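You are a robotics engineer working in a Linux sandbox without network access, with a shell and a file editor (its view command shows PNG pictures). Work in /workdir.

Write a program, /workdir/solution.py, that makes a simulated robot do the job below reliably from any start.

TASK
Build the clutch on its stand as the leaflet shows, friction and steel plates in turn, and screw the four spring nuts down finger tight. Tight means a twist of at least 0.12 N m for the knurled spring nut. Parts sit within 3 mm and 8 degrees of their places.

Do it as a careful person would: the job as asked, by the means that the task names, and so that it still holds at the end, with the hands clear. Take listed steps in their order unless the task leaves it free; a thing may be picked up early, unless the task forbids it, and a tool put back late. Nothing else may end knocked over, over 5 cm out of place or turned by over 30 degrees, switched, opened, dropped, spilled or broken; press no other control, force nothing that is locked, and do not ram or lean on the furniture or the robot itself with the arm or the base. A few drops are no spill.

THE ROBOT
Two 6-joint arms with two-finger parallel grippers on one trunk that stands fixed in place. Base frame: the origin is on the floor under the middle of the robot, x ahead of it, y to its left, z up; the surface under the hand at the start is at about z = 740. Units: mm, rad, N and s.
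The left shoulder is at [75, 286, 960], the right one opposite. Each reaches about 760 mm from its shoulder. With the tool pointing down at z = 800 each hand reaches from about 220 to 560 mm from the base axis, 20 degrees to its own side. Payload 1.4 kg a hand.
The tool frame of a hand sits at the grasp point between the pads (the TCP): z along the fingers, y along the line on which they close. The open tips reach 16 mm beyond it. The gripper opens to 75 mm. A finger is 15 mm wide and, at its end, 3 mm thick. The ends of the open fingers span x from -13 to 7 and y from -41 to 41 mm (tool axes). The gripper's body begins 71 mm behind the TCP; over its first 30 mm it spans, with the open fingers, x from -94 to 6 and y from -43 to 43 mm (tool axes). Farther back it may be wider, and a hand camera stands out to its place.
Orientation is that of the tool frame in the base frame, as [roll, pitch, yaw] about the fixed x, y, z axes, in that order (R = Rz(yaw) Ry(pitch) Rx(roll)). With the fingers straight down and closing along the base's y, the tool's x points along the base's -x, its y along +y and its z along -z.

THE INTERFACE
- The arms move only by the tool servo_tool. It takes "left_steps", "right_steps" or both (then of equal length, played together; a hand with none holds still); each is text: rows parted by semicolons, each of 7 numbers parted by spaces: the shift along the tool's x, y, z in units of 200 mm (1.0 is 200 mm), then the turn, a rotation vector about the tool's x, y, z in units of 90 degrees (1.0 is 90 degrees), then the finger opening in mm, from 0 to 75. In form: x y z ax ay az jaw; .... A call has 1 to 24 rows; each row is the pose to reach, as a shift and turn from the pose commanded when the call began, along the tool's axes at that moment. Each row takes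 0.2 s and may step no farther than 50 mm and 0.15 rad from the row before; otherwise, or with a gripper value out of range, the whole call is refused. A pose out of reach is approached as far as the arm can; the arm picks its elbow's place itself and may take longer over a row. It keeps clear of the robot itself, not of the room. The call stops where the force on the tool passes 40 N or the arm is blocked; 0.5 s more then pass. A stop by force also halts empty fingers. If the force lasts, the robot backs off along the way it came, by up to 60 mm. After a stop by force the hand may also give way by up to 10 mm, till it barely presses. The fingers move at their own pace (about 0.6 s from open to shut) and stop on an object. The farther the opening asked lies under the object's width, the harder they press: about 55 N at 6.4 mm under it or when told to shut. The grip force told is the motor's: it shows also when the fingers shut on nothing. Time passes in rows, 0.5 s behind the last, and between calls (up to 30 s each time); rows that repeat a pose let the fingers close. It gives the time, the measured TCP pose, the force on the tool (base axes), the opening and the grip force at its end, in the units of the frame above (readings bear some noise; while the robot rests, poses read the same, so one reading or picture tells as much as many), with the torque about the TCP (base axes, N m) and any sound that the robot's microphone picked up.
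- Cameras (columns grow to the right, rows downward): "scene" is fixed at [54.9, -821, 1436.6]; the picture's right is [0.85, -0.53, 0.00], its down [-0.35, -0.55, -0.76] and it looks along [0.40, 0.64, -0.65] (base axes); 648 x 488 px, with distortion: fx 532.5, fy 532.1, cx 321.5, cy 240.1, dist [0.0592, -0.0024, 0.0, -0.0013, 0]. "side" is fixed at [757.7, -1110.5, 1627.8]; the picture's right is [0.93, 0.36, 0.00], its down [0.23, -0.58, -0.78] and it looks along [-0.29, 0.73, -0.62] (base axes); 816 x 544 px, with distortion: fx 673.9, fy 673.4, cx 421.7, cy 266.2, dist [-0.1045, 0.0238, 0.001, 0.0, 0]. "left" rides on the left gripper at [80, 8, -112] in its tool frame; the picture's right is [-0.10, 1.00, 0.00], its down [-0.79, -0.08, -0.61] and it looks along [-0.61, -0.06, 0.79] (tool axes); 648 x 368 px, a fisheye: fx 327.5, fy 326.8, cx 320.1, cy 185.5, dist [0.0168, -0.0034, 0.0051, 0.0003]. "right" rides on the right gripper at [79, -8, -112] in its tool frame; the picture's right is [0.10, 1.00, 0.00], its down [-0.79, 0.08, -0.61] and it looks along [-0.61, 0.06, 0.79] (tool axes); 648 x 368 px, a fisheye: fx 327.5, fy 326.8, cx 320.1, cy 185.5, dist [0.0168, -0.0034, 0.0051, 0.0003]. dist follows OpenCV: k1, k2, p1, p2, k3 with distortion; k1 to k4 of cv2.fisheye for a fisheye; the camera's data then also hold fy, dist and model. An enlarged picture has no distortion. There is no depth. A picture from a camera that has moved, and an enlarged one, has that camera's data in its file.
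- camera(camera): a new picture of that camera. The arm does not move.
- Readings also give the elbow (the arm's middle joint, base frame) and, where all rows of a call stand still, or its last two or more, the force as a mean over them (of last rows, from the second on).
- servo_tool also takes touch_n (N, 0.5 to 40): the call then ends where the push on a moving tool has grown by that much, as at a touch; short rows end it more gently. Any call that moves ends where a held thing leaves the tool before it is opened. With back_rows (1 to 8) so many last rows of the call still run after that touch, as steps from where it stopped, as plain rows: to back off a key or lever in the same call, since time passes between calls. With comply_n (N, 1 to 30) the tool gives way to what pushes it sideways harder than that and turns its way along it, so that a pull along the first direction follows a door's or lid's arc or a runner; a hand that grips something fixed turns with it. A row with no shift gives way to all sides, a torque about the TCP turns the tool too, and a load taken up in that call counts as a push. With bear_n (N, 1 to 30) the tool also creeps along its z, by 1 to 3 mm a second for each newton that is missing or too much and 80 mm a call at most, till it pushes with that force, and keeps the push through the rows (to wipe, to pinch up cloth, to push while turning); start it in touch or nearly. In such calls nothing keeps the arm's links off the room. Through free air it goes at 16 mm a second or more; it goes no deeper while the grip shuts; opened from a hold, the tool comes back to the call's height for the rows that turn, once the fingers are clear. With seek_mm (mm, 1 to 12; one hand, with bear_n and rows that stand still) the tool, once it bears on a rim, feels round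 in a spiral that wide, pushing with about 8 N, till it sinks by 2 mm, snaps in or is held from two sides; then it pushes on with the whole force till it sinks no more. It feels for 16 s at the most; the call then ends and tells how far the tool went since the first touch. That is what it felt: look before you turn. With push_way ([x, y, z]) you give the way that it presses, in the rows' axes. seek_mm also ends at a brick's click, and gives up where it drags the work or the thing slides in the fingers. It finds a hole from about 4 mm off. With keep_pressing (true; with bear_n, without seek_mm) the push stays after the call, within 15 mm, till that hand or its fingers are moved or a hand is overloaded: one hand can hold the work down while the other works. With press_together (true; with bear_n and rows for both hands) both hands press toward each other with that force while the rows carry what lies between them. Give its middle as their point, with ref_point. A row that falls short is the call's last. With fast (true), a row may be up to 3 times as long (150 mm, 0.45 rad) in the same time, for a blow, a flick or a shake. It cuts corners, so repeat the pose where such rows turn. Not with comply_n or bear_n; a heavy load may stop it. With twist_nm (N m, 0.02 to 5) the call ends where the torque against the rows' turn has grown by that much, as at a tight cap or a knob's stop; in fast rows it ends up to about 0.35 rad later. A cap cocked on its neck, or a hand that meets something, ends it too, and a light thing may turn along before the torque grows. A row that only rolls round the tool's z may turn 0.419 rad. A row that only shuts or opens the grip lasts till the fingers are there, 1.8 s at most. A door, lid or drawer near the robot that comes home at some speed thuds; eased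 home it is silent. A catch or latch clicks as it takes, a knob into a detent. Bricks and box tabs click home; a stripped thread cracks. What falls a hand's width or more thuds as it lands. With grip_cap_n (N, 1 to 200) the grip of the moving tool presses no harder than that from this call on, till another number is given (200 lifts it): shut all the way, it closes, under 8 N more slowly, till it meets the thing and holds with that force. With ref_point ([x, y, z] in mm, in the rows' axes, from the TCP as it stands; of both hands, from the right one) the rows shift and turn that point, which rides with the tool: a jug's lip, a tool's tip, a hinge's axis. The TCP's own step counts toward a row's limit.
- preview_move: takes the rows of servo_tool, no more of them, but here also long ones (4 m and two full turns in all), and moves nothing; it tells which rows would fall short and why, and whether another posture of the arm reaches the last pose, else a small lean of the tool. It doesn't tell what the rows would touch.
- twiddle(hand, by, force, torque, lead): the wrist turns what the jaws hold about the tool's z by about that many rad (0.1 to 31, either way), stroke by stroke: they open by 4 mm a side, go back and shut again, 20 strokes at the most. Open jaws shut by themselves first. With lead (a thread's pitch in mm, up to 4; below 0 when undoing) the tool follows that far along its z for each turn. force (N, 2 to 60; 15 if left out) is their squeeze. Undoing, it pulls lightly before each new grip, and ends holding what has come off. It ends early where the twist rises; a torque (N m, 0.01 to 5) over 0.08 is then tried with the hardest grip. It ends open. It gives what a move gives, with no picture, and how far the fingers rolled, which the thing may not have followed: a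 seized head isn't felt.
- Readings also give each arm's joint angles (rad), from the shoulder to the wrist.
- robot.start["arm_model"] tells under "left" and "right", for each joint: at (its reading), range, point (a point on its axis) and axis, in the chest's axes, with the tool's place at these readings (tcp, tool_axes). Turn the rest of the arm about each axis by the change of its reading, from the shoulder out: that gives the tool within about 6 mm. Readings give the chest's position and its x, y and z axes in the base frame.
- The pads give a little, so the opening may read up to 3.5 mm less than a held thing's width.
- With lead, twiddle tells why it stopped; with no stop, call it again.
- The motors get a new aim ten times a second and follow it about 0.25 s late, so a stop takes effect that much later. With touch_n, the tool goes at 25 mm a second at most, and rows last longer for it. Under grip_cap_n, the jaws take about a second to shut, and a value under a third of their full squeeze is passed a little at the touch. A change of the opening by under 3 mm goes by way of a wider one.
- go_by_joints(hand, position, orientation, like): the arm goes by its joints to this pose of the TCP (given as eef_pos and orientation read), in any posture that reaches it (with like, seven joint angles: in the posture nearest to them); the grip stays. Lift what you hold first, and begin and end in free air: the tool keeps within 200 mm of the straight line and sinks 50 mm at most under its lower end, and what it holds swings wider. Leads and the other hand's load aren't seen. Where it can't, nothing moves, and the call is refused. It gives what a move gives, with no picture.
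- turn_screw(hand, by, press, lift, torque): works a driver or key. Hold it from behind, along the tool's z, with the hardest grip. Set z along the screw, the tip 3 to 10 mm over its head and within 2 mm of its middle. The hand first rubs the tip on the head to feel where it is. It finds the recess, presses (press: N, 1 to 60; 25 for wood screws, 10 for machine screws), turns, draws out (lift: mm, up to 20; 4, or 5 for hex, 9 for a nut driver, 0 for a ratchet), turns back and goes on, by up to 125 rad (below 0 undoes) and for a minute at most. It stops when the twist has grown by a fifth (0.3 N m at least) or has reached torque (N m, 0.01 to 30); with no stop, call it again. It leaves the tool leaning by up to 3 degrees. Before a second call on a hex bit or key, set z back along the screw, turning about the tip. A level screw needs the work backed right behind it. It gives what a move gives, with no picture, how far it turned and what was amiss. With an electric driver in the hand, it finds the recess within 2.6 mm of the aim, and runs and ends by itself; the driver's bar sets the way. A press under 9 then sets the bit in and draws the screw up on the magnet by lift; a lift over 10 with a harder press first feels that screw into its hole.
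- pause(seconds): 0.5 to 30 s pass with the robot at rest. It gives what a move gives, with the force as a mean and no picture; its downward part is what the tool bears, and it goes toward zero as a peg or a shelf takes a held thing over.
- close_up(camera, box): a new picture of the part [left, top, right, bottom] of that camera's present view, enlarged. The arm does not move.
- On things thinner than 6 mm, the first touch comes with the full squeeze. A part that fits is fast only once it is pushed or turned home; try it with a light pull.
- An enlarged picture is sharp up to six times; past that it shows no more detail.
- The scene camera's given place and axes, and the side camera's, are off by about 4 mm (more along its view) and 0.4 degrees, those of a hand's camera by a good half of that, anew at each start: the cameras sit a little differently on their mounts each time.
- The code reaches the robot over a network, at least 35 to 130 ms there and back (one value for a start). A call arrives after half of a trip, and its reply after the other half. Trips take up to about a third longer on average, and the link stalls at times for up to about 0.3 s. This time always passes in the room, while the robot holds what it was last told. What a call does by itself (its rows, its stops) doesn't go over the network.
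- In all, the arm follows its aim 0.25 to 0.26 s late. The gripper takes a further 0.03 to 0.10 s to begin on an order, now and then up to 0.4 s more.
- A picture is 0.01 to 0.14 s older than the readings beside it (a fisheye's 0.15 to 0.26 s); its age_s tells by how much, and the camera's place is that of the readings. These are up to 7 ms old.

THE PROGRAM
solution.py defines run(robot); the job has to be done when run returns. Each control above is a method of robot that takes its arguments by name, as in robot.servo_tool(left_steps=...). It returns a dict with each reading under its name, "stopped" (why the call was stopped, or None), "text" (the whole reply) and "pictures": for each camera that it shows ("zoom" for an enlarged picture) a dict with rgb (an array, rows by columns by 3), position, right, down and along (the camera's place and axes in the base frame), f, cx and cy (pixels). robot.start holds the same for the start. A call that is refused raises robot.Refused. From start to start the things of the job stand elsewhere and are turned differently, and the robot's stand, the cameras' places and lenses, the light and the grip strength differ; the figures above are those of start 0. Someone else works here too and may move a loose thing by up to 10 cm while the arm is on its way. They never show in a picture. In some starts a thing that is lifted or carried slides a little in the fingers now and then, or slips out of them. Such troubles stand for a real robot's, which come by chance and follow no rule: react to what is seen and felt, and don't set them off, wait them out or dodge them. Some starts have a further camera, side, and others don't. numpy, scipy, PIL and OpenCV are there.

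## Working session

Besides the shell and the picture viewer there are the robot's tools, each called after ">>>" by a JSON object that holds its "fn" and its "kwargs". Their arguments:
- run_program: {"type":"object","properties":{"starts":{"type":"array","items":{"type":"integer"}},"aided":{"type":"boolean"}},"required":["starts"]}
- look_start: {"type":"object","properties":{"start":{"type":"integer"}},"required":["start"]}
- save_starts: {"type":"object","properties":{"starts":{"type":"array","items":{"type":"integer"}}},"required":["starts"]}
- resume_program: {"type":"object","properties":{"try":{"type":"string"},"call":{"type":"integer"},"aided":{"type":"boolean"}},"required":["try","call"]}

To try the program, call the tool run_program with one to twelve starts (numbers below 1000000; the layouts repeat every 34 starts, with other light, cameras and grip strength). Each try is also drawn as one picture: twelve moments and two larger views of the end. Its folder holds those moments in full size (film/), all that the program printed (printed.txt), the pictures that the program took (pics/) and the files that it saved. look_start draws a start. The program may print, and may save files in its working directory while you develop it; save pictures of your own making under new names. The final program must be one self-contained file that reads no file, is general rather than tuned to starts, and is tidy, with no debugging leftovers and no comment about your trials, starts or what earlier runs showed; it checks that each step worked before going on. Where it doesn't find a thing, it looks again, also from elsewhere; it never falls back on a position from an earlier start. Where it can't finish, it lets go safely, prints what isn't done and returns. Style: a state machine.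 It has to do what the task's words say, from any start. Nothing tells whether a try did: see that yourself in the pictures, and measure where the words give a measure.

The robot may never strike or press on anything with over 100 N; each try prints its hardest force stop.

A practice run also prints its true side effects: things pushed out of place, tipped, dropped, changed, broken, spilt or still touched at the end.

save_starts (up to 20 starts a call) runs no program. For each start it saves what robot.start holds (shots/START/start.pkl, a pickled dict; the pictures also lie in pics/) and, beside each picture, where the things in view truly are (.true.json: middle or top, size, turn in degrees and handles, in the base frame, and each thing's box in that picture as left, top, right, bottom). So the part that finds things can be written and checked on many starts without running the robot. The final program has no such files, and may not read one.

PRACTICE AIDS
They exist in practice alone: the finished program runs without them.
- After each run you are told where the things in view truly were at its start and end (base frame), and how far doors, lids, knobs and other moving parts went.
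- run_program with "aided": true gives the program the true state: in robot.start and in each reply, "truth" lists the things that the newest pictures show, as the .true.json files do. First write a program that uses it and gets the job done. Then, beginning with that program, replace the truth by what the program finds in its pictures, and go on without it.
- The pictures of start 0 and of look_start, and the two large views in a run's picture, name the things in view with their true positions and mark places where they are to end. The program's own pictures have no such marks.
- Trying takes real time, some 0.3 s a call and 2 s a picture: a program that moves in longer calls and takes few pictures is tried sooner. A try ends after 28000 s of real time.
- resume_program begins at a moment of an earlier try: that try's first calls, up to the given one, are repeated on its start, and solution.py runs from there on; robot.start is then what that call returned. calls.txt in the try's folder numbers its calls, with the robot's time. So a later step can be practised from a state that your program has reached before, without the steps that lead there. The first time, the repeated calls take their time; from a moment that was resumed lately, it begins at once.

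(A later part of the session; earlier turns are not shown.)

```bash
cd /workdir; cat exp/h2.py exp/h4.py exp/dev.py exp/kd.py exp/p1.py build.py
```

```text
# kind, seat, entry, release
STEPS=[(BUSH,10,42.5,10),(BASKET,10,30,10),(WASHER,28,42.5,32.5),(HUB,19,40,19),(FRICTION_PLATE,22.75,44,42),(STEEL_PLATE,25.75,44,42.5),(FRICTION_PLATE,27.5,44,42),(STEEL_PLATE,30.5,44,42.5),(FRICTION_PLATE,32.3,44,42),(PRESSURE_PLATE,35.3,71.3,57),(BEARING,47.5,53,51)]+[(SPRING,42.3,71.3,44)]*4+[(NUT,59.75,71.3,71)]*4
GATE={BUSH:39,BASKET:28.5,WASHER:39,HUB:30,FRICTION_PLATE:38.5,STEEL_PLATE:39,PRESSURE_PLATE:71.3,BEARING:52.3,SPRING:71.3,NUT:71.3}
TOL={BASKET:1.5,SPRING:1.5,PRESSURE_PLATE:1.2,WASHER:1.2,FRICTION_PLATE:1.0,STEEL_PLATE:1.0}
class K(J):
    def pic(s,v,items,tag):
        s.k+=1; name='%03d_%s'%(s.k,tag.replace(' ','')); overlay(v,items,name)
        pickle.dump(dict(rgb=s.robot.last['pictures']['zoom']['rgb'],f=v.f,cx=v.centre[0],cy=v.centre[1],eye=v.eye,tool=s.arm.tool,opening=s.arm.opening,Ts=[T for _,T in items],built=[(p.kind.name,p.T) for p in s.room.built],stand=s.room.stand,truth=s.robot.truth),open(name+'.pk','wb'))
    def points(s,jaw=None):
        P=hand_points(s.arm.opening if jaw is None else max(jaw,s.arm.opening))
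        return P if s.held is None else np.vstack([P,carry(s.hold,s.held.skin())])
    def go(s,goal,jaw=None): s.arm.rush(s.room.route(s.arm,goal,s.points(jaw)),jaw)
    def use(s,arm):
        if arm is not s.arm: s.go(s.parking(s.arm)); print('  parked',s.arm.tool[:3,3],(s.arm.aim-s.arm.q)/DEG,'next was',arm.tool[:3,3],(arm.aim-arm.q)/DEG); arm.read(s.robot.last); print('   now',arm.tool[:3,3]); s.arm=arm
    def first(s,poses,jaw=None,need=8):
        ok=(s.arm.solve(poses)[1]>0)&(s.room.space(poses,s.points(jaw))>need)
        if not ok.any(): raise Trouble('no vantage')
        return poses[ok.argmax()]
    def vantage(s,tool,d,jaw=None):
        return s.first([pose(unit(EZ*(1-k)-tool[:3,2]*k)*d*m)@tool for m in (1,1.3,1.6) for k in (.6,.9,.3,0)]+[hand_pose(tool[:3,3],s.arm.bearing(tool[:3,3]),t)@pose([0,0,-d]) for t in (15,30,45)],jaw)
    def mate(s,kind):
        b={p.kind:p for p in s.room.built}
        return b.get({FRICTION_PLATE:BASKET,STEEL_PLATE:HUB,PRESSURE_PLATE:HUB,SPRING:HUB,NUT:HUB,BEARING:PRESSURE_PLATE,PIN:BEARING,BASKET:BUSH}.get(kind))
    def seat(s,step):
        kind,z=STEPS[step][:2]; m=s.mate(kind); S=s.room.stand
        T=inv(S)@m.T if m else np.eye(4)
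        T=S@pose([*T[:2,3],z])@spin(yaw_of(T))
        if kind in(SPRING,NUT): T=T@pose([*POSTS[sum(p.kind is kind for p in s.room.built)],0])
        return T
    def places(s,arm,step,hold,width):
        kind,z,entry,release=STEPS[step]
        turns=np.arange(0,360,15 if kind in(BASKET,) else kind.period or 15)
        tools=np.array([raised(s.seat(step),release-z)@spin(a)@inv(hold) for a in turns])
        r=rate(s.room,arm,[raised(T,4*(kind in(FRICTION_PLATE,STEEL_PLATE))) for T in tools],width+2*LET_GO)
        r[arm.solve([raised(T,entry-release+10) for T in tools])[1]<0]=-10
        return turns[r.argmax()],r.max()
    def plan(s,step):
        kind=STEPS[step][0]; best=(0,)
        for part in [p for p in s.room.loose if p.kind is kind]:
            G=grasps(part)
            for arm in (s.R,s.L):
                r=rate(s.room,arm,[part.T@g.local for g in G],[g.opening for g in G])
                for i in np.argsort(-r)[:25]:
                    if r[i]<=max(0,best[0]): break
                    turn,rp=s.places(arm,step,inv(G[i].local),G[i].width)
                    sc=min(r[i],rp+2)-(arm is not s.arm) if rp>0 else 0
                    if sc>best[0]: best=(sc,arm,part,G[i])
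        if len(best)==1: raise Trouble('no plan')
        return best[1:]
    def assembly(s):
        S=s.room.stand
        return alone(STAND)+[(p.kind.shape,inv(S)@p.T) for p in s.room.built]
    def measure(s,part,tag,doubt,span=12,turns=(0,),others=()):
        k=part.kind; v=s.arm.look(part.middle,k.radius+span+4); v.blockers+=list(others); b=alone(k.shape)
        f=locate(v,b,part.T,doubt,span,turns,1 if k.large else .5)
        s.pic(v,[(b,f.T)],tag+k.name); print('  %s m=%.2f'%(tag,f.match),step_to(part.T,f.T)/[1,1,1,DEG,DEG,DEG]); return f
    def pick(s,arm,part,g):
        s.use(arm); k=part.kind; tool=part.T@g.local
        print('%d %s %s yaw %.0f tilt %.0f'%(s.step,k.name,arm.side,hand_yaw(tool),hand_tilt(tool)),'call',s.robot.n)
        V=s.vantage(tool,75 if k.large else 45,g.opening); s.go(V,g.opening); e=arm.tool[:3,3]-V[:3,3]; print('  rush',e,'settle',arm.settle(V,tries=1))
        f=s.measure(part,'see',[10,10,4,1,1,10],15,(-6,0,6) if k.period else (0,))
        part.T=pose(f.T[:3,3])@spin(yaw_of(f.T)); tool=part.T@g.local
        up=min(14,k.height-k.pinch+k.reach+4)
        for i in range(4):
            e1=arm.settle(arm.tool_at(arm.nodded(arm.angles_for([tool])[0],up)),(1.5,2),tries=2)
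            f=s.measure(part,'hover',[3,3,2,1,1,3],5); part.T=pose(f.T[:3,3])@spin(yaw_of(f.T)); tool=part.T@g.local
            gap=arm.tool[2,3]-tool[2,3]; e1=step_to(tool,arm.tool_at(arm.nodded(arm.links,-gap)))[:3]
            if norm(e1[:2])<1.8: break
        e2=[arm.dip(gap+.5)-gap]
        gap=arm.tool[2,3]-tool[2,3]
        if gap>1: e2.append(arm.dip(gap,False)-gap)
        e2=np.array(e2)
        arm.grip(max(0,g.width-10)); at=arm.tool
        print('  down',e1,e2,'shut',arm.tool[:3,3]-tool[:3,3],arm.opening,arm.squeeze)
        if arm.opening<g.width-4: s.measure(part,'missed',[3,3,2,1,1,3],5); raise Trouble('missed')
        s.room.loose.remove(part); s.held=part; s.hold=inv(at)@part.T; s.width=g.width
        U=s.first([pose([-d*np.cos(hand_yaw(tool)*DEG),-d*np.sin(hand_yaw(tool)*DEG),45])@tool for d in (0,10,20,30)],need=-5)
        arm.rush(arm.angles_for([U])); e=arm.glide(U); arm.sag=(arm.angles_for([U])[0]-arm.links)*k.large; print('  lift',e,arm.force)
        s.inhand()
    def inhand(s):
        part=s.held; part.T=s.arm.tool@s.hold
        f=s.measure(part,'hand',[3,3,3,4,4,4],4); s.hold=inv(s.arm.tool)@f.T
    def true(s,k): return [ (t['centre'],t['yaw'],t['tilt']) for t in s.robot.truth if NAMES[t['name']] is k and norm(np.array(t['centre'][:2])-s.room.stand[:2,3])<60][-1:]
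    def site(s,tag='site',doubt=[5,5,5,1,1,1],radius=85):
        S=s.room.stand; v=s.arm.look(S[:3,3]+EZ*25,radius)
        if s.held: v.blockers.append((s.held.kind.shape,s.arm.tool@s.hold))
        b=s.assembly(); f=locate(v,b,S,doubt,2*doubt[0],tries=3)
        s.pic(v,[(b,f.T)],tag); print('  %s m=%.2f'%(tag,f.match),step_to(S,f.T)/[1,1,1,DEG,DEG,DEG]); s.room.shift(f.T); return v
    def place(s):
        arm=s.arm; part=s.held; k,z,entry,release=STEPS[s.step]
        turn,r=s.places(arm,s.step,s.hold,s.width)
        at=lambda h: raised(s.seat(s.step),h-z)@spin(turn)@inv(s.hold)
        top=max([42.5]+[p.T[2,3]-s.room.stand[2,3]+p.kind.height for p in s.room.built])
        H=at(top+(25 if k.large else 14)); print('  place r=%.1f yaw %.0f tilt %.0f'%(r,hand_yaw(H),hand_tilt(H)),'call',s.robot.n)
        if k in(BASKET,HUB,PRESSURE_PLATE): H=s.first([pose(-H[:3,2]*b)@H@pose([0,d,0]) for b in (0,20,40) for d in (115,-115)])
        s.go(H); arm.settle(H,tries=1); s.inhand(); s.site()
        if k in(BASKET,HUB,PRESSURE_PLATE): arm.settle(at(top+20),tries=1)
        gate=GATE[k]; bias=np.zeros(3); aims=[]
        hs=np.arange(release-3*(k in(FRICTION_PLATE,STEEL_PLATE)),release+15,.5); sp=s.room.space([at(h) for h in hs],hand_points(s.width+2*LET_GO))
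        release=hs[np.argmax(sp>1.2)] if (sp>1.2).any() else release; print('  release',release,sp.max())
        if k in(FRICTION_PLATE,STEEL_PLATE): gate=release-2.5
        if k is BEARING: gate=release-1.5
        for attempt in range(3):
            for i in range(6):
                aims.append(at(gate)[:3,3]); P=arm.tool_at(arm.nodded(arm.angles_for([pose(bias+np.mean(aims[-3:] if i else aims[-1:],0)-aims[-1])@at(gate)])[0],3.5)); arm.settle(P,(9,9),tries=1)
                if i==0: arm.settle(P,(1,1.5),tries=2); aims=[]
                s.site('align',[1.5,1.5,1,.3,.3,.5],70 if k.large else 60)
                N=arm.tool_at(arm.nodded(arm.links,at(gate)[2,3]-arm.tool[2,3])); m=step_to(pose(bias)@at(gate)@s.hold,N@s.hold)/[1,1,1,DEG,DEG,DEG]
                gap=arm.tool[2,3]-at(gate)[2,3]; print('    miss',m,'gap %.1f'%gap,s.true(k))
                if norm(m[:2])<TOL.get(k,.8) and gap>1: break
            if release>gate+1:
                h=release; e=[]; break
            d=arm.dip(gap+7); print('    dip %.1f gap %.1f'%(d,gap),arm.force); s.site('dipped',[1.5,1.5,1,.3,.3,.5],70); h=gate+arm.tool[2,3]-at(gate)[2,3]; print('    h %.1f'%h,s.true(k)); e=[]
            if h<gate-2: break
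            arm.glide(raised(arm.tool,5)); bias=(1.2 if attempt==0 else -1.2)*carry(spin(hand_yaw(P)),EX)
        if h>release+1:
            e.append(arm.glide(at(release-1),pace=4)); h=release-1+e[-1][2]
        print('  down',*e,'h',h,arm.force)
        arm.grip(s.width+2*LET_GO); s.held=None; arm.sag=np.zeros(6)
        tool=arm.tool; arm.glide(raised(tool,max(top,entry)-h+5)); part.T=s.seat(s.step)@spin(turn)
        V=s.vantage(raised(tool,10),70); s.go(V)
        s.room.built.append(part); v=s.site('after'); s.room.built.pop()
        v.neighbours=[(sh,s.room.stand@T) for sh,T in s.assembly()]
        f=best_of(locate(v,alone(k.shape),raised(part.T,d),[3,3,3,3,3,4],5,tries=3) for d in np.arange(0,gate-z+6,5)); s.pic(v,[(alone(k.shape),f.T)],'built'+k.name)
        print('  built m=%.2f n=%d'%(f.match,f.count),show(inv(s.room.stand)@f.T),[ (t['centre'],t['yaw'],t['tilt']) for t in s.robot.truth if NAMES[t['name']] is k and norm(np.array(t['centre'][:2])-s.room.stand[:2,3])<60])
        if abs((inv(s.room.stand)@f.T)[2,3]-z)>2.5: raise Trouble('not built')
        if k.period: part.T=part.T@spin(yaw_of(inv(part.T)@f.T))
        s.room.built.append(part); s.step+=1
def resume(robot,path,cls=K):
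    robot=Rec(robot); j=load(open(path,'rb').read(),robot); j.__class__=cls; robot.n=j.__dict__.get('n',26); j.__dict__.setdefault('held',None); return j
def save(j): j.n=j.robot.n; dump(j,'s%d.pkl'%j.n)
def run(robot):
    j=resume(robot,'/workdir/runs/025_start0/s349.pkl'); j.room.board=(j.room.board[0]-6,)+j.room.board[1:]
    while j.step<15:
        j.pick(*j.plan(j.step)); j.place(); save(j)
    j.room.loose+=[Part(NUT,pose([380,-20,751.]))]; j.pick(*j.plan(j.step)); save(j)


def nuts(j): return [(t['centre'],t['yaw'],t['tilt']) for t in j.robot.truth if 'nut' in t['name'] and t['centre'][2]>800]
def over_stud(j,tol=.7):
    s=j; arm=j.arm; k=NUT; s.step=15; z=59.75; gate=71.9
    seat=lambda: s.seat(15)@pose([-POSTS[0][0],-POSTS[0][1],0])@pose([*POSTS[0],0])
    yaw0=arm.bearing(seat()[:3,3])+s.start_yaw
    turn=yaw0-hand_yaw(seat()@inv(s.hold))
    at=lambda h: raised(seat(),h-z)@spin(turn)@inv(s.hold)
    H=at(86); s.go(H); arm.settle(H,tries=1); s.inhand(); s.site(); aims=[]
    for i in range(7):
        aims.append(at(gate)[:3,3]); P=arm.tool_at(arm.nodded(arm.angles_for([pose(np.mean(aims[-3:],0)-aims[-1])@at(gate)])[0],3.5)); arm.settle(P,(9,9),tries=1,gain=.3)
        if i==0: arm.settle(P,(1,1.5),tries=2); aims=[]
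        s.site('align',[1.5,1.5,1,.3,.3,.5],60)
        N=arm.tool_at(arm.nodded(arm.links,at(gate)[2,3]-arm.tool[2,3])); m=step_to(at(gate)@s.hold,N@s.hold)/[1,1,1,DEG,DEG,DEG]
        gap=arm.tool[2,3]-at(gate)[2,3]; print('    miss',m,'gap %.1f'%gap,nuts(j))
        if norm(m[:2])<tol and gap>1: break
    d=arm.dip(gap+6); print('    dip %.1f gap %.1f'%(d,gap),arm.force); s.site('dipped',[1.5,1.5,1,.3,.3,.5],60); print('    h %.1f'%(gate+arm.tool[2,3]-at(gate)[2,3]),nuts(j))
    return at
def take_nut(j,tilt):
    part=Part(NUT,pose([378,-20,751.])); j.room.loose.append(part)
    G=[g for g in grasps(part) if abs(hand_tilt(part.T@g.local)-tilt)<1]
    r=rate(j.room,j.R,[part.T@g.local for g in G],G[0].opening); j.step=15
    j.pick(j.R,part,G[r.argmax()])
def swing(arm,base,centre,a,b,pace=17):
    angles=np.linspace(a,b,int(np.ceil(abs(b-a)/pace))+1)
    path=arm.angles_for([pose(centre)@spin(t)@pose(-centre)@base for t in angles])
    ways=np.clip(np.gradient(path,axis=0)/(0.4*DEG),-1,1)
    return list(path+ways*arm.FRICTION)
def run(robot):
    j=resume(robot,'/workdir/runs/027_start0/s422.pkl'); arm=j.arm; j.start_yaw=60
    np.set_printoptions(precision=2)
    take_nut(j,0); at=over_stud(j,.9); save(j); j.held=None
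    h=68; A=140; centre=(at(h)@j.hold)[:3,3]
    def report(tag):
        T=arm.tool; print(tag,'t %.0f'%j.robot.t,'pos',(T@j.hold)[:3,3]-centre,'yaw %.0f'%hand_yaw(T),'open %.1f sq %.0f'%(arm.opening,arm.squeeze),'F',arm.force,'tz %.2f'%arm.torque[2],'lag %.2f'%((arm.aim-arm.q)[5]/DEG),[l for l in j.robot.last['text'].split('\n') if 'sound' in l])
    f=swing(arm,at(h-1),centre,0,-A); print(arm.send(f[1:]+f[-1:],13.5,fast=True)); report('first')
    for k in range(30):
        if k%2==0:
            v=arm.look(centre,40); z=nuts(j); print('    ',z); j.pic(v,[],'nut')
            if z: h=z[0][0][2]-5.9-766.3
        b=swing(arm,at(h),centre,-A,0); f=swing(arm,at(h),centre,0,-A)
        mid=(b[-1]+f[0])/2
        rows=[arm.aim]+b[1:]+[mid,mid]+f[1:]+f[-1:]; jaws=[25]*(len(b)+1)+[13.5]*(len(f)+1)
        st=arm.send(rows,jaws,fast=True); report('s%d %s'%(k,st))
        if st: break
        if abs(arm.torque[2])>.3 and h<62: k+=100; n=getattr(j,'tight',0); j.tight=n+1
        if getattr(j,'tight',0)>2: break
    v=arm.look(centre,40); print('    ',nuts(j)); j.pic(v,[],'nut')


import pickle,os,base64,zlib,io,time
np.set_printoptions(precision=1,suppress=True,linewidth=220)
class Rec:
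    """logs calls; n counts them as calls.txt does"""
    def __init__(s,r,n=0): s.r=r; s.start=r.start; s.Refused=r.Refused; s.n=n; s.t=0; s.truth=r.start.get('truth'); s.log=[]
    def __getattr__(s,name):
        if name.startswith('__'): raise AttributeError
        def call(**kw):
            r=getattr(s.r,name)(**kw); s.n+=1; s.t=r.get('t',s.t); s.last=r
            if r.get('pictures') and r.get('truth'): s.truth=r['truth']
            if r.get('stopped'): print('  [%d] stopped:'%s.n,r['stopped'])
            return r
        return call
def dump(job,name):
    rob=job.robot
    class P(pickle.Pickler):
        def persistent_id(s,o):
            if o is rob: return 'robot'
            if isinstance(o,(Kind,Shape)): return [k for k,v in globals().items() if v is o][0]
            if isinstance(o,type) and o.__name__ in globals() and o.__module__==Kind.__module__: return o.__name__
    b=io.BytesIO(); P(b,2).dump(job); open(name,'wb').write(b.getvalue())
def load(data,robot):
    class U(pickle.Unpickler):
        def persistent_load(s,k): return robot if k=='robot' else globals()[k]
    return U(io.BytesIO(data)).load()
def overlay(view,items,name):
    im=np.clip(view.rgb*1.2,0,255).astype(np.uint8)
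    for body,T in items:
        P,px,n=view.outline(body,T)
        if not len(P): continue
        off,st=view.nearest_edges(px,n,2)
        for u,o,s in zip(px,off,st):
            x,y=np.round(u).astype(int); im[y:y+2,x:x+2]=(0,255,0) if s>0 and abs(o)<1.0 else (255,0,255)
    cv2.imwrite(name+'.jpg',im[...,::-1])
def show(T): return step_to(np.eye(4),T)/[1,1,1,DEG,DEG,DEG]
exec(open('/workdir/lib.py').read())
def kdata():
    out={}
    for f in sorted(glob.glob('/workdir/runs/03[0-9]_start*/k1.pkl')):
        d=pickle.load(open(f,'rb')); n=int(f.split('start')[1].split('/')[0])
        for e in d['D']:
            e['rgb']=cv2.imdecode(e['png'],1)
        out[n]=d
    return out
def kview(e): return View(e,e['eye'],[(sh,e['tool']@T) for sh,T in fingers(e['opening'])+alone(PALM)])
NAMES={'bronze bush':BUSH,'clutch basket':BASKET,'thrust washer':WASHER,'clutch hub':HUB,'friction plate':FRICTION_PLATE,'steel plate':STEEL_PLATE,'pressure plate':PRESSURE_PLATE,'release bearing':BEARING,'clutch spring':SPRING,'lifter pin':PIN,'knurled spring nut':NUT}
def rview(d,e):
    B=inv(d['S']); return View(e,B@e['eye'],[(sh,B@e['tool']@T) for sh,T in fingers(e['opening'])+alone(PALM)])
def rtruth(d):
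    S0=d['S'][:3,3]-d['off']; return [(NAMES[t['name']],np.array(t['centre'])-S0,t['tilt'],t['yaw']) for t in d['truth']]
exec(open('/workdir/exp/kd.py').read())
class Rob:
    def __init__(s,st): s.start=st
def setup(n):
    st=pickle.load(open(f'/workdir/shots/{n}/start.pkl','rb')); T={}
    for f in glob.glob(f'/workdir/shots/{n}/pics/*.true.json'):
        j=json.load(open(f)); j=j if isinstance(j,list) else j['things']
        for t in j: T[(t['name'],tuple(t['centre']))]=t
    T=list(T.values()); w=[t for t in T if t['name']=='thrust washer'][0]['centre']; S=np.array([w[0]+187,w[1]-112,766.])
    arms=[Arm(Rob(st),s) for s in ('right','left')]
    for a in arms: a.frame=pose(-S)
    room=Room(); room.trunk=pose(-S); room.leaflet=pose([150,0,-26]),230
    for t in T:
        k=NAMES[t['name']]; room.loose.append(Part(k,pose(np.array(t['centre'])-S)@spin(t['yaw'])@pose(R=rot(EY*t['tilt']*DEG))@pose(-EZ*k.height/2),.6))
    return S,arms,room
if __name__=='__main__':
  for n in map(int,sys.argv[1:]):
    S,arms,room=setup(n); builder=min(arms,key=lambda a:norm(a.span(np.zeros(3)))); out=[]; t0=time.time()
    for step in STEPS:
        if step.kind is NUT: room.loose.append(Part(NUT,pose([-90,100,-16])))
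        for move in range(4):
            P=[make_plan(room,a,builder,step,p,[]) for p in room.loose if p.kind is step.kind for a in arms]
            if not P: out.append('(%s?)'%step.kind.name); break
            b=max(P,key=lambda p:p.rating)
            if b.grasp is None: out.append('**%s NOPLAN %s t%.0f**'%(step.kind.name,b.part.middle.round(),tilt_of(b.part.T))); room.loose.remove(b.part); break
            room.loose.remove(b.part); tool=b.part.T@b.grasp.local
            if b.spot is None:
                out.append('%s%s%.0f/%.0f'%(step.kind.name.split()[-1][:2] if not step.kind.large else step.kind.name[:2],b.arm.side[0].upper(),hand_tilt(tool),b.rating)); break
            T=b.spot@inv(b.grasp.local); m=Part(step.kind,T).middle; lean=tilt_of(T) if step.kind is PIN else min(tilt_of(T),180-tilt_of(T))
            out.append('[%s %s t%.0f %.0f>%.0f @%.0f,%.0f res%.0f r%.0f]'%(step.kind.name,b.arm.side[0],tilt_of(b.part.T),hand_tilt(tool),hand_tilt(b.spot),m[0],m[1],lean,b.rating))
            if lean<40: T=pose([*m[:2],-16+6.5*(step.kind in PLATES)])@spin(yaw_of(T))
            else: T=pose([*m[:2],-16+step.kind.radius-(step.kind is PIN)])@spin(np.arctan2(T[1,2],T[0,2])/DEG)@pose(R=rot(EY*(76 if step.kind is PIN else 90)*DEG))@pose(-EZ*step.kind.height/2)
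            room.loose.append(Part(step.kind,T))
        room.built.append(Part(step.kind,step.datum(room)@step.places(room)[0]))
    print(n,S[:2],builder.side,' '.join(out),'%.0fs'%(time.time()-t0),flush=True)
import sys,glob
s=''.join(open(f).read() for f in sorted(glob.glob('/workdir/src/[a-z]_*.py')))
for f in sys.argv[1:]: s+=open(f).read()
open('/workdir/solution.py','w').write(s)
```

```bash
cd /workdir; cat lib.py; cat mock.py; cat exp/k1.py exp/v10.py; cat exp/h3.py; (python3 exp/p1.py $(seq 0 33) > /tmp/p1.txt 2>&1 &)
```

```text
"""dev: exec the source modules into one namespace, plus drawing helpers"""
import glob as _g
for _f in sorted(_g.glob('/workdir/src/[a-z]_*.py')): exec(compile(open(_f).read(),_f,'exec'))
import pickle,sys,time,json,glob,os
from sheet import sheet
np.set_printoptions(precision=2,suppress=True,linewidth=200)
def draw(view,items,up=1,gain=1.0):
    im=np.clip(view.rgb*gain,0,255).astype(np.uint8)
    if up!=1: im=cv2.resize(im,None,fx=up,fy=up,interpolation=cv2.INTER_CUBIC)
    for body,T in items:
        P,px,n=view.outline(body,T)
        if not len(P): continue
        off,st=view.nearest_edges(px,n,2)
        for u,o,s in zip(px,off,st):
            c=(0,255,0) if s>0 and abs(o)<1.0 else (255,0,255)
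            x,y=np.round((u+0.5)*up-0.5).astype(int); im[y:y+1+(up>1),x:x+1+(up>1)]=c
    return im
def one(shape): return [(shape,np.eye(4))]
def tune(build,params,data,doubt=[20,20,20,5,5,5],steps=(1.0,0.5,0.25),fixed=(),others=None):
    """data: list of [view,T]; coordinate search of the dimensions"""
    def total(p,keep=False):
        try: b=one(build(**p)); s=0
        except Exception: return 0
        for x in data:
            f=refine([x[0]],b,x[1],x[1],doubt,(3,2)); s+=f.match
            if keep: x[1]=f.T
        return s/len(data)
    best=total(params,True)
    for st in steps:
        for k in params:
            if k in fixed: continue
            for sg in (1,-1):
                moved=False
                for _ in range(4):
                    p=dict(params); p[k]+=sg*st; s=total(p)
                    if s>best+1e-4: params=p; best=s; moved=True
                    else: break
                if moved: break
            best=total(params,True)
    print('%.3f'%best,{k:round(v,2) for k,v in params.items()},flush=True)
    return params
def pk(run,n):
    f=glob.glob(f'/workdir/runs/{run:03d}_*/{n:03d}_*.pk')[0]; d=pickle.load(open(f,'rb'))
    d['view']=View(d,d['eye'],[(sh,d['tool']@T) for sh,T in fingers(d['opening'])+alone(PALM)]); d['name']=f.split('/')[-1][4:-3]; return d
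def show(T): return step_to(np.eye(4),T)/[1,1,1,DEG,DEG,DEG]
import sys,runpy,os,tempfile
sys.path.insert(0,'/workdir/exp'); sys.path.insert(0,'/workdir')
from core0 import *
from base import start
from tr import truth
class Refused(Exception): pass
class Mock:
    Refused=Refused
    def __init__(s,n):
        s.start=start(n); s.start['truth']=truth(n); s.t=0; s.n=0; s.pics=0
        s.ch={h:Chain(s.start['arm_model'][h]) for h in('left','right')}
        s.q={h:s.ch[h].q0.copy() for h in s.ch}; s.T={h:s.ch[h].T0.copy() for h in s.ch}; s.jaw={h:75 for h in s.ch}
    def reply(s):
        s.n+=1; r=dict(stopped=None,text='',t=s.t,pictures={},truth=s.start['truth'])
        for h in s.ch:
            r.update({h+'_eef_pos':list(s.T[h][:3,3]),h+'_orientation':list(Rot.from_matrix(s.T[h][:3,:3]).as_euler('xyz')),h+'_joint angles':list(np.insert(s.q[h],2,0)),h+'_ft_force':[0,0,0],h+'_ft_torque':[0,0,0],h+'_opening':s.jaw[h],h+'_gripper_force':0})
        return r
    def servo_tool(s,**kw):
        for h in s.ch:
            if h+'_steps' not in kw: continue
            rows=np.array([[float(x) for x in r.split()] for r in kw[h+'_steps'].split(';')]); assert len(rows)<=24
            T0=s.T[h]; P=T0
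            for r in rows:
                T=T0@pose(rotv(r[3:6]*np.pi/2),r[:3]*200); D=np.linalg.inv(P)@T; P=T
                k=3 if kw.get('fast') else 1
                assert np.linalg.norm(D[:3,3])<=50*k and np.linalg.norm(vrot(D[:3,:3]))<=0.15*k and 0<=r[6]<=75,'row too long'
                q=s.ch[h].ik(T,s.q[h])
                if q is None: print('MOCK: unreachable',h,T[:3,3])
                else: s.q[h]=q
                s.t+=0.2
            s.T[h]=T; s.jaw[h]=r[6]
        s.t+=0.5; return s.reply()
    def pause(s,seconds): s.t+=seconds; return s.reply()
    def preview_move(s,**kw): return dict(text='')
    def twiddle(s,**kw): return s.reply()
    def camera(s,camera):
        p=dict(s.start['pictures'][camera]); s.pics+=1
        if camera in s.ch:
            C=s.T[camera]@np.linalg.inv(s.ch[camera].T0)@campose(p); p.update(position=C[:3,3],right=C[:3,0],down=C[:3,1],along=C[:3,2])
        return dict(pictures={camera:p},text='',truth=s.start['truth'])
    def close_up(s,camera,box):
        r=s.camera(camera); r['pictures']={'zoom':r['pictures'][camera]}; return r
if __name__=='__main__':
    for n in sys.argv[1:]:
        os.chdir('/workdir'); m=Mock(int(n)); os.chdir(tempfile.mkdtemp())
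        runpy.run_path('/workdir/solution.py')['run'](m); print('mock ok',m.t,m.n,m.pics)


def run(robot):
    robot=Rec(robot); g=Rig(robot); D=[]; TR={}; t0=time.time()
    def snap(tag,*a,**kw):
        v=g.arm.look(*a); p=robot.last['pictures']['zoom']
        for t in robot.truth: TR[(t['name'],tuple(np.round(np.array(t['centre'])/8)))]=t
        D.append(dict(tag=tag,png=cv2.imencode('.png',p['rgb'])[1],f=v.f,cx=v.centre[0],cy=v.centre[1],eye=v.eye,true_eye=eye_of(p),tool=g.arm.tool,opening=g.arm.opening,side=g.arm.side,**kw)); return v
    print([a.find_fingers() for a in g.arms])
    g.arm=g.right; g.use(g.left); g.find_stand(); print('found',show(g.room.stand),robot.n)
    for arm,ys in ((g.left,(400,190)),(g.right,(0,-230,-460))):
        g.use(arm); g.calibrate(); S=g.room.stand[:3,3]; g.room.leaflet=S[0]+150
        for k,y in enumerate(ys):
            for x in (-215,10)[::(-1)**k]:
                g.face(S+[x,y,-16],370,0,0); snap('survey')
    print(show(g.room.stand),len(g.sightings),[np.r_[a.offsets/DEG,a.shift] for a in g.arms],robot.n,robot.t,time.time()-t0)
    T=list(TR.values()); w=[t for t in T if t['name']=='thrust washer'][0]['centre']
    S0=np.array([w[0]+187,w[1]-112,766.]); off=g.room.stand[:3,3]-S0; print('off',off)
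    for t in T:
        if max(t['size'])>60: g.room.bumps.append(ring(0,58,0,t['foot_top_z'][1]+off[2],*(t['centre']+off)[:2]))
    odd=sorted([t for t in T if max(t['size'])<60],key=lambda t:-(t['tilt']>5)*2-(t['centre'][2]<754)-(t['name'][0] in 'lbr'))[:8]
    for t in sorted(odd,key=lambda t:t['centre'][1]):
        c=t['centre']+off
        try:
            g.use(g.left if c[1]>30 else g.right); g.face(c,200,jaw=40); snap('close',c,60,t=t)
        except Trouble as e: print('no look',t['name'],c,e)
    pickle.dump(dict(D=D,S=g.room.stand,off=off,truth=T),open('k1.pkl','wb')); print(robot.n,robot.t,time.time()-t0)
exec(open('/workdir/exp/kd.py').read())
exec(open('/workdir/exp/v7.py').read().split('for n in map')[0].split('\n',1)[1])
for n in map(int,sys.argv[2:]):
    d=K[n]; room=Room(); TR=rtruth(d); t0=time.time()
    for k,e in enumerate(d['D']):
        if e['tag']!='close': continue
        v=rview(d,e); c=v.at_height([[324,324]],-16)[0]; C,f=register(v,FIXTURE,c,[8,8,3,.5,.5,1],20,1)
        P=distinct(detect(v,room)); t=e['t']; tc=np.array(t['centre'])-(d['S'][:3,3]-d['off']); 
        p=min(P,key=lambda p:norm((p.middle-tc)[:2])) if P else None
        tl=lambda x:min(x,180-x) if p.kind is not PIN else x
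        bad=p is None or p.kind is not NAMES[t['name']] or abs(tl(tilt_of(p.T))-tl(t['tilt']))>8 or abs(p.middle[2]-tc[2])>2.5
        extra=[(q.kind.name,round(q.match,2),round(tilt_of(q.T))) for q in P if q is not p]
        if bad or extra: print(n,k,'BAD' if bad else 'ok ',t['name'],t['tilt'],'reg %.2f %d'%(f.match,f.count),p and (p.kind.name,round(p.match,2),round(tilt_of(p.T)),(p.middle-tc).round(1).tolist()),extra)
        if bad or any(q.kind in(NUT,PIN) for q in P if q is not p) or t['tilt']>5: ims.append(draw(v,[(alone(q.kind.shape),q.T) for q in P]+[(FIXTURE,ORIGIN)])[140:500,140:500]); lab.append('%d.%d'%(n,k))
    print('   t',(time.time()-t0)/8)
sheet(ims,sys.argv[1],5,1,lab)


def creep(arm,goal,joints,log):
    """brings the tool point to goal with three joints"""
    T,points,axes=arm.chain.frames(arm.links+arm.offsets)
    J=np.cross(axes[0],T[0,:3,3]-points[0])[joints].T
    want=arm.links.copy(); want[joints]+=np.linalg.solve(J,goal-arm.tool[:3,3])
    lever=np.ones(6); lever[joints]=norm(J,axis=0)
    for it in range(6):
        e=want-arm.links; way=np.sign(e)*(abs(e)*lever>0.15)
        if not way.any(): break
        turned=(way!=0)&(way!=arm.taut)
        slack=np.where(turned,way*arm.FRICTION*np.where(arm.taut==0,.6,1.4),0)+np.where(way!=0,-way*arm.BACKLASH-arm.play,0)*-1
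        arm.taut=np.where(way!=0,way,arm.taut); q0=arm.q.copy(); a0=arm.aim.copy()
        arm.move([arm.aim+abs(way)*e+slack]*2)
        log.append((it,e*lever,(arm.aim-a0)*lever,(arm.q-q0)*lever,(arm.aim-arm.q)/DEG))
    return it
def run(robot):
    j=resume(robot,'/workdir/runs/021_start0/s166.pkl'); arm=j.arm; rng=np.random.default_rng(0)
    S=j.room.stand; H=hand_pose(S[:3,3]+[0,0,95],20,15); j.go(H); arm.settle(H,tries=1); j.site(); arm.taut=np.zeros(6)
    np.set_printoptions(precision=2)
    for k in range(10):
        js=[0,1,2] if k<5 else [0,1,3]
        if k==5: arm.settle(H,tries=1); arm.taut=np.zeros(6)
        goal=arm.tool[:3,3]+rng.uniform(-2,2,3); log=[]
        n=creep(arm,goal,js,log); print('target',k,'its',n,'miss',arm.tool[:3,3]-goal)
        for it,e,da,dq,lag in log: print('   e',e[js],'daim',da[js],'dq',dq[js],'lag',lag)
        j.site('chk',[1.5,1.5,1,.3,.3,.5],70)
```

View /workdir/start0/pics/000_scene.png

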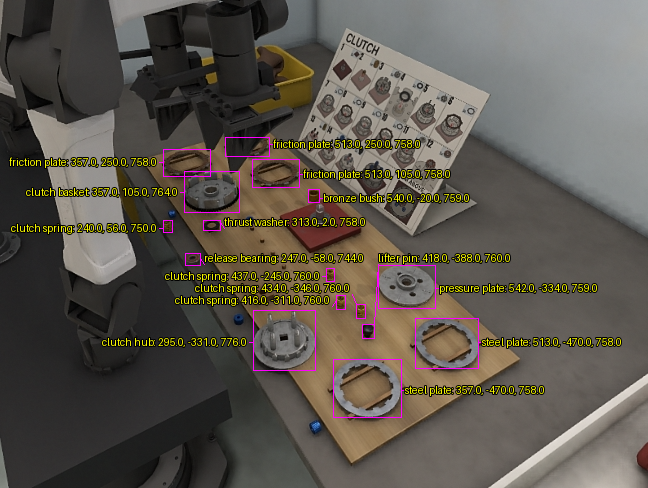

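```bash
cd /workdir; ls runs; ls runs/029*; cat runs/029*/printed.txt | head -80; cat runs/027*/printed.txt | head -120
```

```text
003_start0
004_start0
005_start0
005_start19
006_start0
007_start1
007_start19
007_start2
008_start1
008_start19
008_start2
009_start0
009_start5
010_start5
011_start5
012_start0
013_start0
014_start0
014_start5
015_start0
016_start0
017_start0
018_start0
019_start0
020_start0
021_start0
022_start0
023_start0
024_start0
025_start0
026_start0
027_start0
028_start0
029_start0
030_start7
031_start13
031_start17
031_start2
031_start20
031_start23
031_start29
031_start3
031_start31
031_start4
031_start5
031_start8
144_seespringnut.jpg
144_seespringnut.pk
145_hoverspringnut.jpg
145_hoverspringnut.pk
146_handspringnut.jpg
146_handspringnut.pk
147_handspringnut.jpg
147_handspringnut.pk
148_site.jpg
148_site.pk
149_align.jpg
149_align.pk
150_align.jpg
150_align.pk
151_dipped.jpg
151_dipped.pk
152_nut.jpg
152_nut.pk
153_nut.jpg
153_nut.pk
154_nut.jpg
154_nut.pk
155_nut.jpg
155_nut.pk
156_nut.jpg
156_nut.pk
157_nut.jpg
157_nut.pk
158_nut.jpg
158_nut.pk
159_nut.jpg
159_nut.pk
160_nut.jpg
160_nut.pk
161_nut.jpg
161_nut.pk
162_nut.jpg
162_nut.pk
163_nut.jpg
163_nut.pk
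164_nut.jpg
164_nut.pk
165_nut.jpg
165_nut.pk
166_nut.jpg
166_nut.pk
167_nut.jpg
167_nut.pk
calls.txt
film
film.png
pics
printed.txt
s444.pkl
solution.py
15 spring nut right yaw 45 tilt -0 call 422
  rush [ 1.24 -1.21  1.09] settle [3.08 0.38 2.91]
  see m=0.33 [-2.11  0.24 -2.58  0.13  0.23 -0.07]
  hover m=0.33 [-0.42  1.18 -0.42  0.    0.18  0.  ]
  down [1.32 0.34 0.11] [-0.48] shut [0.78 0.34 0.46] 14.8 43.6
  lift [-1.07 -0.8  -1.01] [-1.2 -1.7 -0.4]
  hand m=0.36 [-0.33 -0.32  0.09 -0.09  0.58 -0.01]
  hand m=0.36 [ 0.03 -0.2   0.3  -0.01 -0.09  0.  ]
  site m=0.34 [-0.52  0.25 -1.35 -0.78 -0.06  0.5 ]
  align m=0.30 [-0.15 -1.41  0.05 -0.15 -0.04 -0.15]
    miss [0.17 1.38 0.03 0.05 0.19 0.24] gap 4.6 [([478.0, -91.0, 849.0], 77.0, 1)]
  align m=0.31 [ 1.05 -0.01  0.29 -0.08 -0.07 -0.02]
    miss [-0.44 -0.59  0.03 -0.03  0.24 -0.04] gap 6.0 [([478.0, -93.0, 851.0], 77.0, 1)]
    dip 8.3 gap 6.0 [-3.7 -1.2  2.5]
  dipped m=0.33 [-0.67 -0.35 -0.65 -0.12 -0.04  0.01]
    h 70.3 [([477.0, -93.0, 843.0], 77.0, 1)]
None
first t 702 pos [ 1.01  0.38 -1.37] yaw -52 open 15.1 sq 14 F [0.7 0.4 0.4] tz 0.03 lag 0.55 []
     [([477.0, -91.0, 839.0], -63.0, 1)]
s0 None t 708 pos [ 0.43  1.24 -2.42] yaw -52 open 15.6 sq 12 F [2.  1.  0.3] tz 0.03 lag 0.46 []
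s1 None t 713 pos [ 0.04  1.66 -3.94] yaw -52 open 15.2 sq 10 F [ 1.  -0.3 -0.5] tz 0.04 lag 0.45 []
     [([478.0, -91.0, 838.0], 19.0, 1)]
s2 None t 718 pos [ 0.01  1.64 -4.25] yaw -52 open 15.2 sq 11 F [ 1.7  1.  -0.2] tz 0.01 lag 0.54 []
s3 None t 724 pos [ 0.01  1.41 -3.94] yaw -52 open 15.2 sq 11 F [ 3.2  1.7 -0.2] tz 0.03 lag 0.39 []
     [([478.0, -92.0, 837.0], 104.0, 0)]
s4 None t 729 pos [-0.48  1.7  -5.96] yaw -53 open 15.2 sq 10 F [-0.6  0.8 -0.7] tz 0.02 lag 0.30 []
s5 None t 734 pos [ 0.01  1.99 -5.56] yaw -53 open 15.3 sq 11 F [ 0.6  1.1 -0.4] tz 0.04 lag 0.14 []
     [([478.0, -91.0, 836.0], -174.0, 0)]
s6 None t 740 pos [ 0.63  0.84 -6.3 ] yaw -52 open 15.4 sq 11 F [2.5 0.5 0.9] tz 0.01 lag 0.52 []
s7 None t 745 pos [ 0.39  1.26 -6.71] yaw -53 open 15.4 sq 11 F [ 1.9  0.9 -0.1] tz 0.05 lag 0.27 []
     [([478.0, -91.0, 836.0], -89.0, 1)]
s8 None t 750 pos [-0.77  1.31 -7.94] yaw -53 open 15.3 sq 16 F [-1.8  0.1  0. ] tz 0.03 lag 0.32 []
s9 None t 756 pos [ 0.27  1.3  -7.12] yaw -53 open 15.3 sq 16 F [ 2.8  1.1 -0.1] tz 0.05 lag 0.35 []
     [([478.0, -91.0, 835.0], -5.0, 0)]
s10 None t 761 pos [ 0.07  1.8  -7.45] yaw -52 open 15.3 sq 15 F [2.4 2.5 0.6] tz 0.06 lag 0.65 []
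s11 None t 767 pos [ 0.06  1.3  -6.63] yaw -52 open 15.3 sq 16 F [1.4 0.8 1.2] tz 0.00 lag 0.72 []
     [([478.0, -91.0, 834.0], 77.0, 0)]
s12 None t 772 pos [ 0.07  1.44 -9.44] yaw -52 open 15.4 sq 12 F [ 4.1  0.4 -0.3] tz -0.02 lag 0.35 []
s13 None t 778 pos [ 0.11  1.91 -8.26] yaw -53 open 15.4 sq 11 F [1.9 0.7 0.5] tz -0.02 lag 0.00 []
     [([478.0, -91.0, 833.0], 160.0, 0)]
s14 None t 783 pos [ 2.07  1.01 -9.38] yaw -53 open 15.5 sq 15 F [2.4 0.4 0.2] tz 0.04 lag 0.40 []
s15 None t 788 pos [ 2.68  0.26 -8.24] yaw -52 open 15.4 sq 15 F [2.  0.6 0.3] tz 0.03 lag 0.83 []
     [([478.0, -91.0, 833.0], 72.0, 0)]
s16 None t 794 pos [ 2.18  0.6  -8.26] yaw -52 open 15.4 sq 14 F [2.  0.9 1. ] tz 0.09 lag 0.61 []
s17 None t 799 pos [ 2.73  0.04 -9.85] yaw -52 open 15.4 sq 13 F [ 2.3  0.6 -0.8] tz 0.09 lag 0.73 []
     [([478.0, -91.0, 833.0], 67.0, 0)]
s18 None t 805 pos [ 2.35  0.57 -7.69] yaw -52 open 15.4 sq 13 F [2.4 0.7 0.2] tz 0.10 lag 0.77 []
s19 None t 810 pos [ 2.33  0.53 -7.48] yaw -52 open 15.0 sq 14 F [3.  1.1 0.6] tz 0.05 lag 0.95 []
     [([478.0, -91.0, 833.0], 65.0, 0)]
s20 None t 815 pos [ 2.18  0.28 -9.77] yaw -52 open 15.0 sq 13 F [ 1.9  0.7 -0.8] tz 0.05 lag 0.75 []
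s21 None t 821 pos [ 2.15  0.42 -9.27] yaw -52 open 15.1 sq 13 F [2.5 0.8 0.2] tz 0.06 lag 0.71 []
     [([479.0, -91.0, 833.0], 64.0, 0)]
s22 None t 826 pos [ 2.2   0.47 -9.18] yaw -52 open 15.0 sq 13 F [2.5 1.  0.6] tz 0.03 lag 0.96 []
s23 None t 831 pos [ 2.27 -0.1  -8.96] yaw -53 open 15.0 sq 13 F [2.7 1.4 0.2] tz 0.07 lag 0.37 []
     [([478.0, -91.0, 833.0], 63.0, 0)]
s24 None t 837 pos [ 2.23  0.42 -9.58] yaw -52 open 15.0 sq 13 F [ 1.2  0.9 -0.4] tz 0.08 lag 0.77 []
s25 None t 842 pos [ 2.58  0.19 -9.36] yaw -52 open 15.0 sq 13 F [3.3 1.3 1. ] tz 0.07 lag 0.54 []
     [([478.0, -91.0, 833.0], 62.0, 0)]
s26 None t 848 pos [ 2.71 -0.23 -9.34] yaw -52 open 15.0 sq 13 F [0.2 0.9 1. ] tz 0.06 lag 0.48 []
s27 None t 853 pos [ 2.12  0.49 -9.98] yaw -52 open 15.0 sq 13 F [ 2.8 -0.1  0.7] tz 0.05 lag 0.66 []
     [([478.0, -91.0, 833.0], 61.0, 0)]
s28 None t 858 pos [ 2.41  0.55 -7.89] yaw -52 open 15.0 sq 13 F [ 1.9 -0.2  1. ] tz 0.05 lag 0.78 []
s29 None t 864 pos [ 2.47  0.15 -8.07] yaw -52 open 15.0 sq 13 F [3.5 0.6 0.5] tz 0.04 lag 0.52 []
     [([478.0, -91.0, 833.0], 60.0, 0)]
10 release bearing right yaw 143 tilt 45 call 349
  rush [ 1.4 -1.5  0.7] settle [ 1.2 -0.5 -0.8]
  see m=0.44 [-4.8  0.  -2.3  0.1  0.3 -7.2]
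  hover m=0.39 [-0.7  1.5 -0.2  0.1  0.2 -0. ]
  hover m=0.38 [ 0.5 -0.4  0.2  0.2  0.2  0. ]
  down [-0.1  0.7  0.5] [0.5] shut [-0.6  0.6 -1.5] 26.3 45.6
  lift [0.3 0.2 0.1] [ 0.2  0.4 -0.7]
  hand m=0.51 [-0.3 -0.1 -0.1  0.3  0.3  0.2]
  place r=-1.2 yaw -58 tilt 44 call 362
  hand m=0.56 [ 0.  -0.2 -0.1 -0.   0.   0. ]
  site m=0.33 [-1.4 -2.  -0.8 -0.1 -0.3 -0.6]
  release 52.5 3.3535460188095065
  align m=0.25 [-1.4  0.5 -0.2 -0.1  0.1 -0. ]
    miss [ 2.1  0.2  0.1  0.3 -0.4  0. ] gap 4.4 [([498.0, -110.0, 825.0], -128.0, 1)]
  align m=0.25 [ 0.1 -0.1  0.2 -0.1  0.   0. ]
    miss [-0.9 -0.9  0.  -0.1  0.1  0.1] gap 1.9 [([495.0, -111.0, 823.0], -128.0, 0)]
  align m=0.25 [ 0.4  0.3 -0.   0.1 -0.1 -0.1]
    miss [-2.5 -0.8  0.1  0.1  0.1 -0.1] gap 3.3 [([494.0, -111.0, 824.0], -128.0, 0)]
  align m=0.25 [ 0.4  0.5  0.6  0.3  0.1 -0.6]
    miss [ 1.8 -0.7  0.1 -0.3 -0.2  0.5] gap 4.0 [([498.0, -110.0, 825.0], -128.0, 1)]
  align m=0.26 [-0.1  0.1 -0.5 -0.2 -0.  -0.2]
    miss [-1.   0.7  0.   0.1  0.3  0.3] gap 3.8 [([496.0, -109.0, 824.0], -128.0, 0)]
  align m=0.27 [ 0.1 -0.2 -0.1 -0.1 -0.1 -0.1]
    miss [ 0.3  0.2  0.1  0.2 -0.1  0.1] gap 3.5 [([497.0, -109.0, 824.0], -129.0, 1)]
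  down h 52.5 [ 1.2  1.5 -0.5]
  after m=0.38 [-0.3 -1.6 -0.1  0.3  0.2  0.9]
  built m=0.56 n=342 [   0.2   -0.3   47.2   -0.1    0.4 -134.3] [([496.0, -112.0, 817.0], -130.0, 0)]
11 spring right yaw -1 tilt 15 call 385
  rush [ 0.6 -0.8  0.2] settle [-0.6  0.3 -1. ]
  see m=0.32 [-3.  -4.6 -4.6 -0.4  0.2 -9.1]
  hover m=0.32 [ 1.  -0.4 -0.6 -0.6  0.6 -0. ]
  down [-1.6 -0.1  0.2] [1.7] shut [-3.1 -0.2 -2.2] 13.5 53.1
  lift [-0.1  0.2 -0.5] [-0.6  0.8  0.7]
  hand m=0.35 [-0.8 -0.   0.7  1.1  0.1  0. ]
  place r=13.0 yaw -14 tilt 15 call 396
  hand m=0.33 [ 1.9  0.1 -0.3  0.9  0.9 -0. ]
  site m=0.30 [ 0.1  2.3  0.1  0.6 -0.1 -0.2]
  release 44.0 5.275678637097743
  align m=0.22 [ 0.   1.4  0.2 -0.  -0.1 -0.2]
    miss [1.8 0.8 0.  0.1 0.1 0.3] gap 4.1 [([476.0, -90.0, 853.0], -125.0, 2)]
  align m=0.26 [ 0.3 -2.3 -0.2  0.1 -0.   0. ]
    miss [-1.2  1.6 -0.  -0.2  0.2 -0.1] gap 4.0 [([473.0, -90.0, 853.0], -126.0, 2)]
  align m=0.25 [-0.1  0.4 -0.2  0.1 -0.1 -0.3]
    miss [-1.4 -0.1 -0.  -0.2  0.1  0.3] gap 4.0 [([473.0, -91.0, 853.0], -125.0, 2)]
    dip 4.7 gap 4.0 [-0.1 -1.5  2.9]
  dipped m=0.27 [ 0.1  0.  -0.1 -0.  -0.1 -0.2]
    h 70.8 [([472.0, -92.0, 848.0], -125.0, 2)]
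  align m=0.26 [-0.1  1.1  0.4  0.  -0.1 -0.1]
    miss [ 0.3 -1.   0.  -0.   0.   0.2] gap 3.8 [([476.0, -93.0, 853.0], -126.0, 2)]
    dip 8.3 gap 3.8 [ 0.2 -0.3  0.9]
  dipped m=0.27 [-0.7  0.7 -0.4  0.1 -0.  -0. ]
    h 67.2 [([475.0, -93.0, 845.0], -126.0, 2)]
  down [ 3.1 -0.2  0.9] h 43.89051186778943 [ 1.4  0.4 -0.4]
  after m=0.30 [ 1.  -0.6  0.7  0.2  0.2  0. ]
  built m=0.49 n=132 [ -17.5   18.3   40.     0.9   -2.9 -135.3] [([477.0, -92.0, 818.0], -126.0, 0)]
12 spring right yaw 8 tilt 15 call 422
  rush [ 2.   1.1 -0.4] settle [1.  0.9 0.3]
  see m=0.32 [-5.2 -3.2 -2.5 -0.1 -0.4 -1.5]
  hover m=0.32 [ 1.1 -0.4 -1.7 -0.1 -0.2  0. ]
  hover m=0.35 [ 2.   0.7 -1.1 -0.3 -1.5  0. ]
  down [-1.4 -0.7  0.2] [1.8] shut [-2.5 -0.8 -1.7] 13.3 48.3
  lift [-0.8 -0.6  0.2] [ 0.1  0.  -0.3]
  hand m=0.33 [ 0.5 -0.1 -0.5  0.1 -1.3 -0. ]
  place r=12.1 yaw 45 tilt 15 call 435
  hand m=0.33 [-0.2 -0.3  0.4  0.1 -0.3 -0. ]
  site m=0.33 [ 0.2 -0.3 -1.1 -0.6  0.1  0.6]
  release 44.0 6.323224177600649
  align m=0.31 [ 0.2 -1.2 -0.2 -0.2  0.1  0.2]
    miss [-1.6  0.2  0.   0.1 -0.  -0.1] gap 2.2 [([512.0, -93.0, 851.0], -163.0, 1)]
  align m=0.32 [-0.2  1.1 -0.1 -0.1 -0.   0.1]
    miss [ 1.  -1.3  0.   0.2  0.1  0.1] gap 3.9 [([516.0, -95.0, 852.0], -163.0, 1)]
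  align m=0.32 [ 0.1 -0.5  0.2 -0.   0.   0. ]
    miss [-0.6  0.5  0.   0.  -0.2 -0.2] gap 2.0 [([514.0, -93.0, 850.0], -164.0, 1)]
    dip 9.4 gap 2.0 [-4.9 -2.  -0.3]
  dipped m=0.33 [-0.5 -0.5 -1.2 -0.1  0.   0. ]
    h 65.2 [([513.0, -93.0, 842.0], -164.0, 2)]
  down [1.6 1.3 2.4] h 45.36295974778352 [1.8 1.2 0.2]
  after m=0.35 [ 0.8  0.1  1.7  0.1 -0.3  0.4]
  built m=0.47 n=108 [  20.1   20.2   37.9   -3.5   -3.7 -165.2] [([477.0, -92.0, 818.0], -127.0, 0), ([515.0, -92.0, 818.0], -163.0, 0)]
Traceback (most recent call last):
  File "solution.py", line 1109, in run
    j.pick(*j.plan(j.step)); j.place(); save(j)
                             ~~~~~~~^^
  File "solution.py", line 1100, in place
    if abs((inv(s.room.stand)@f.T)[2,3]-z)>2.5: raise Trouble('not built')
                                                ^^^^^^^^^^^^^^^^^^^^^^^^^^
<run_path>.Trouble: not built
```

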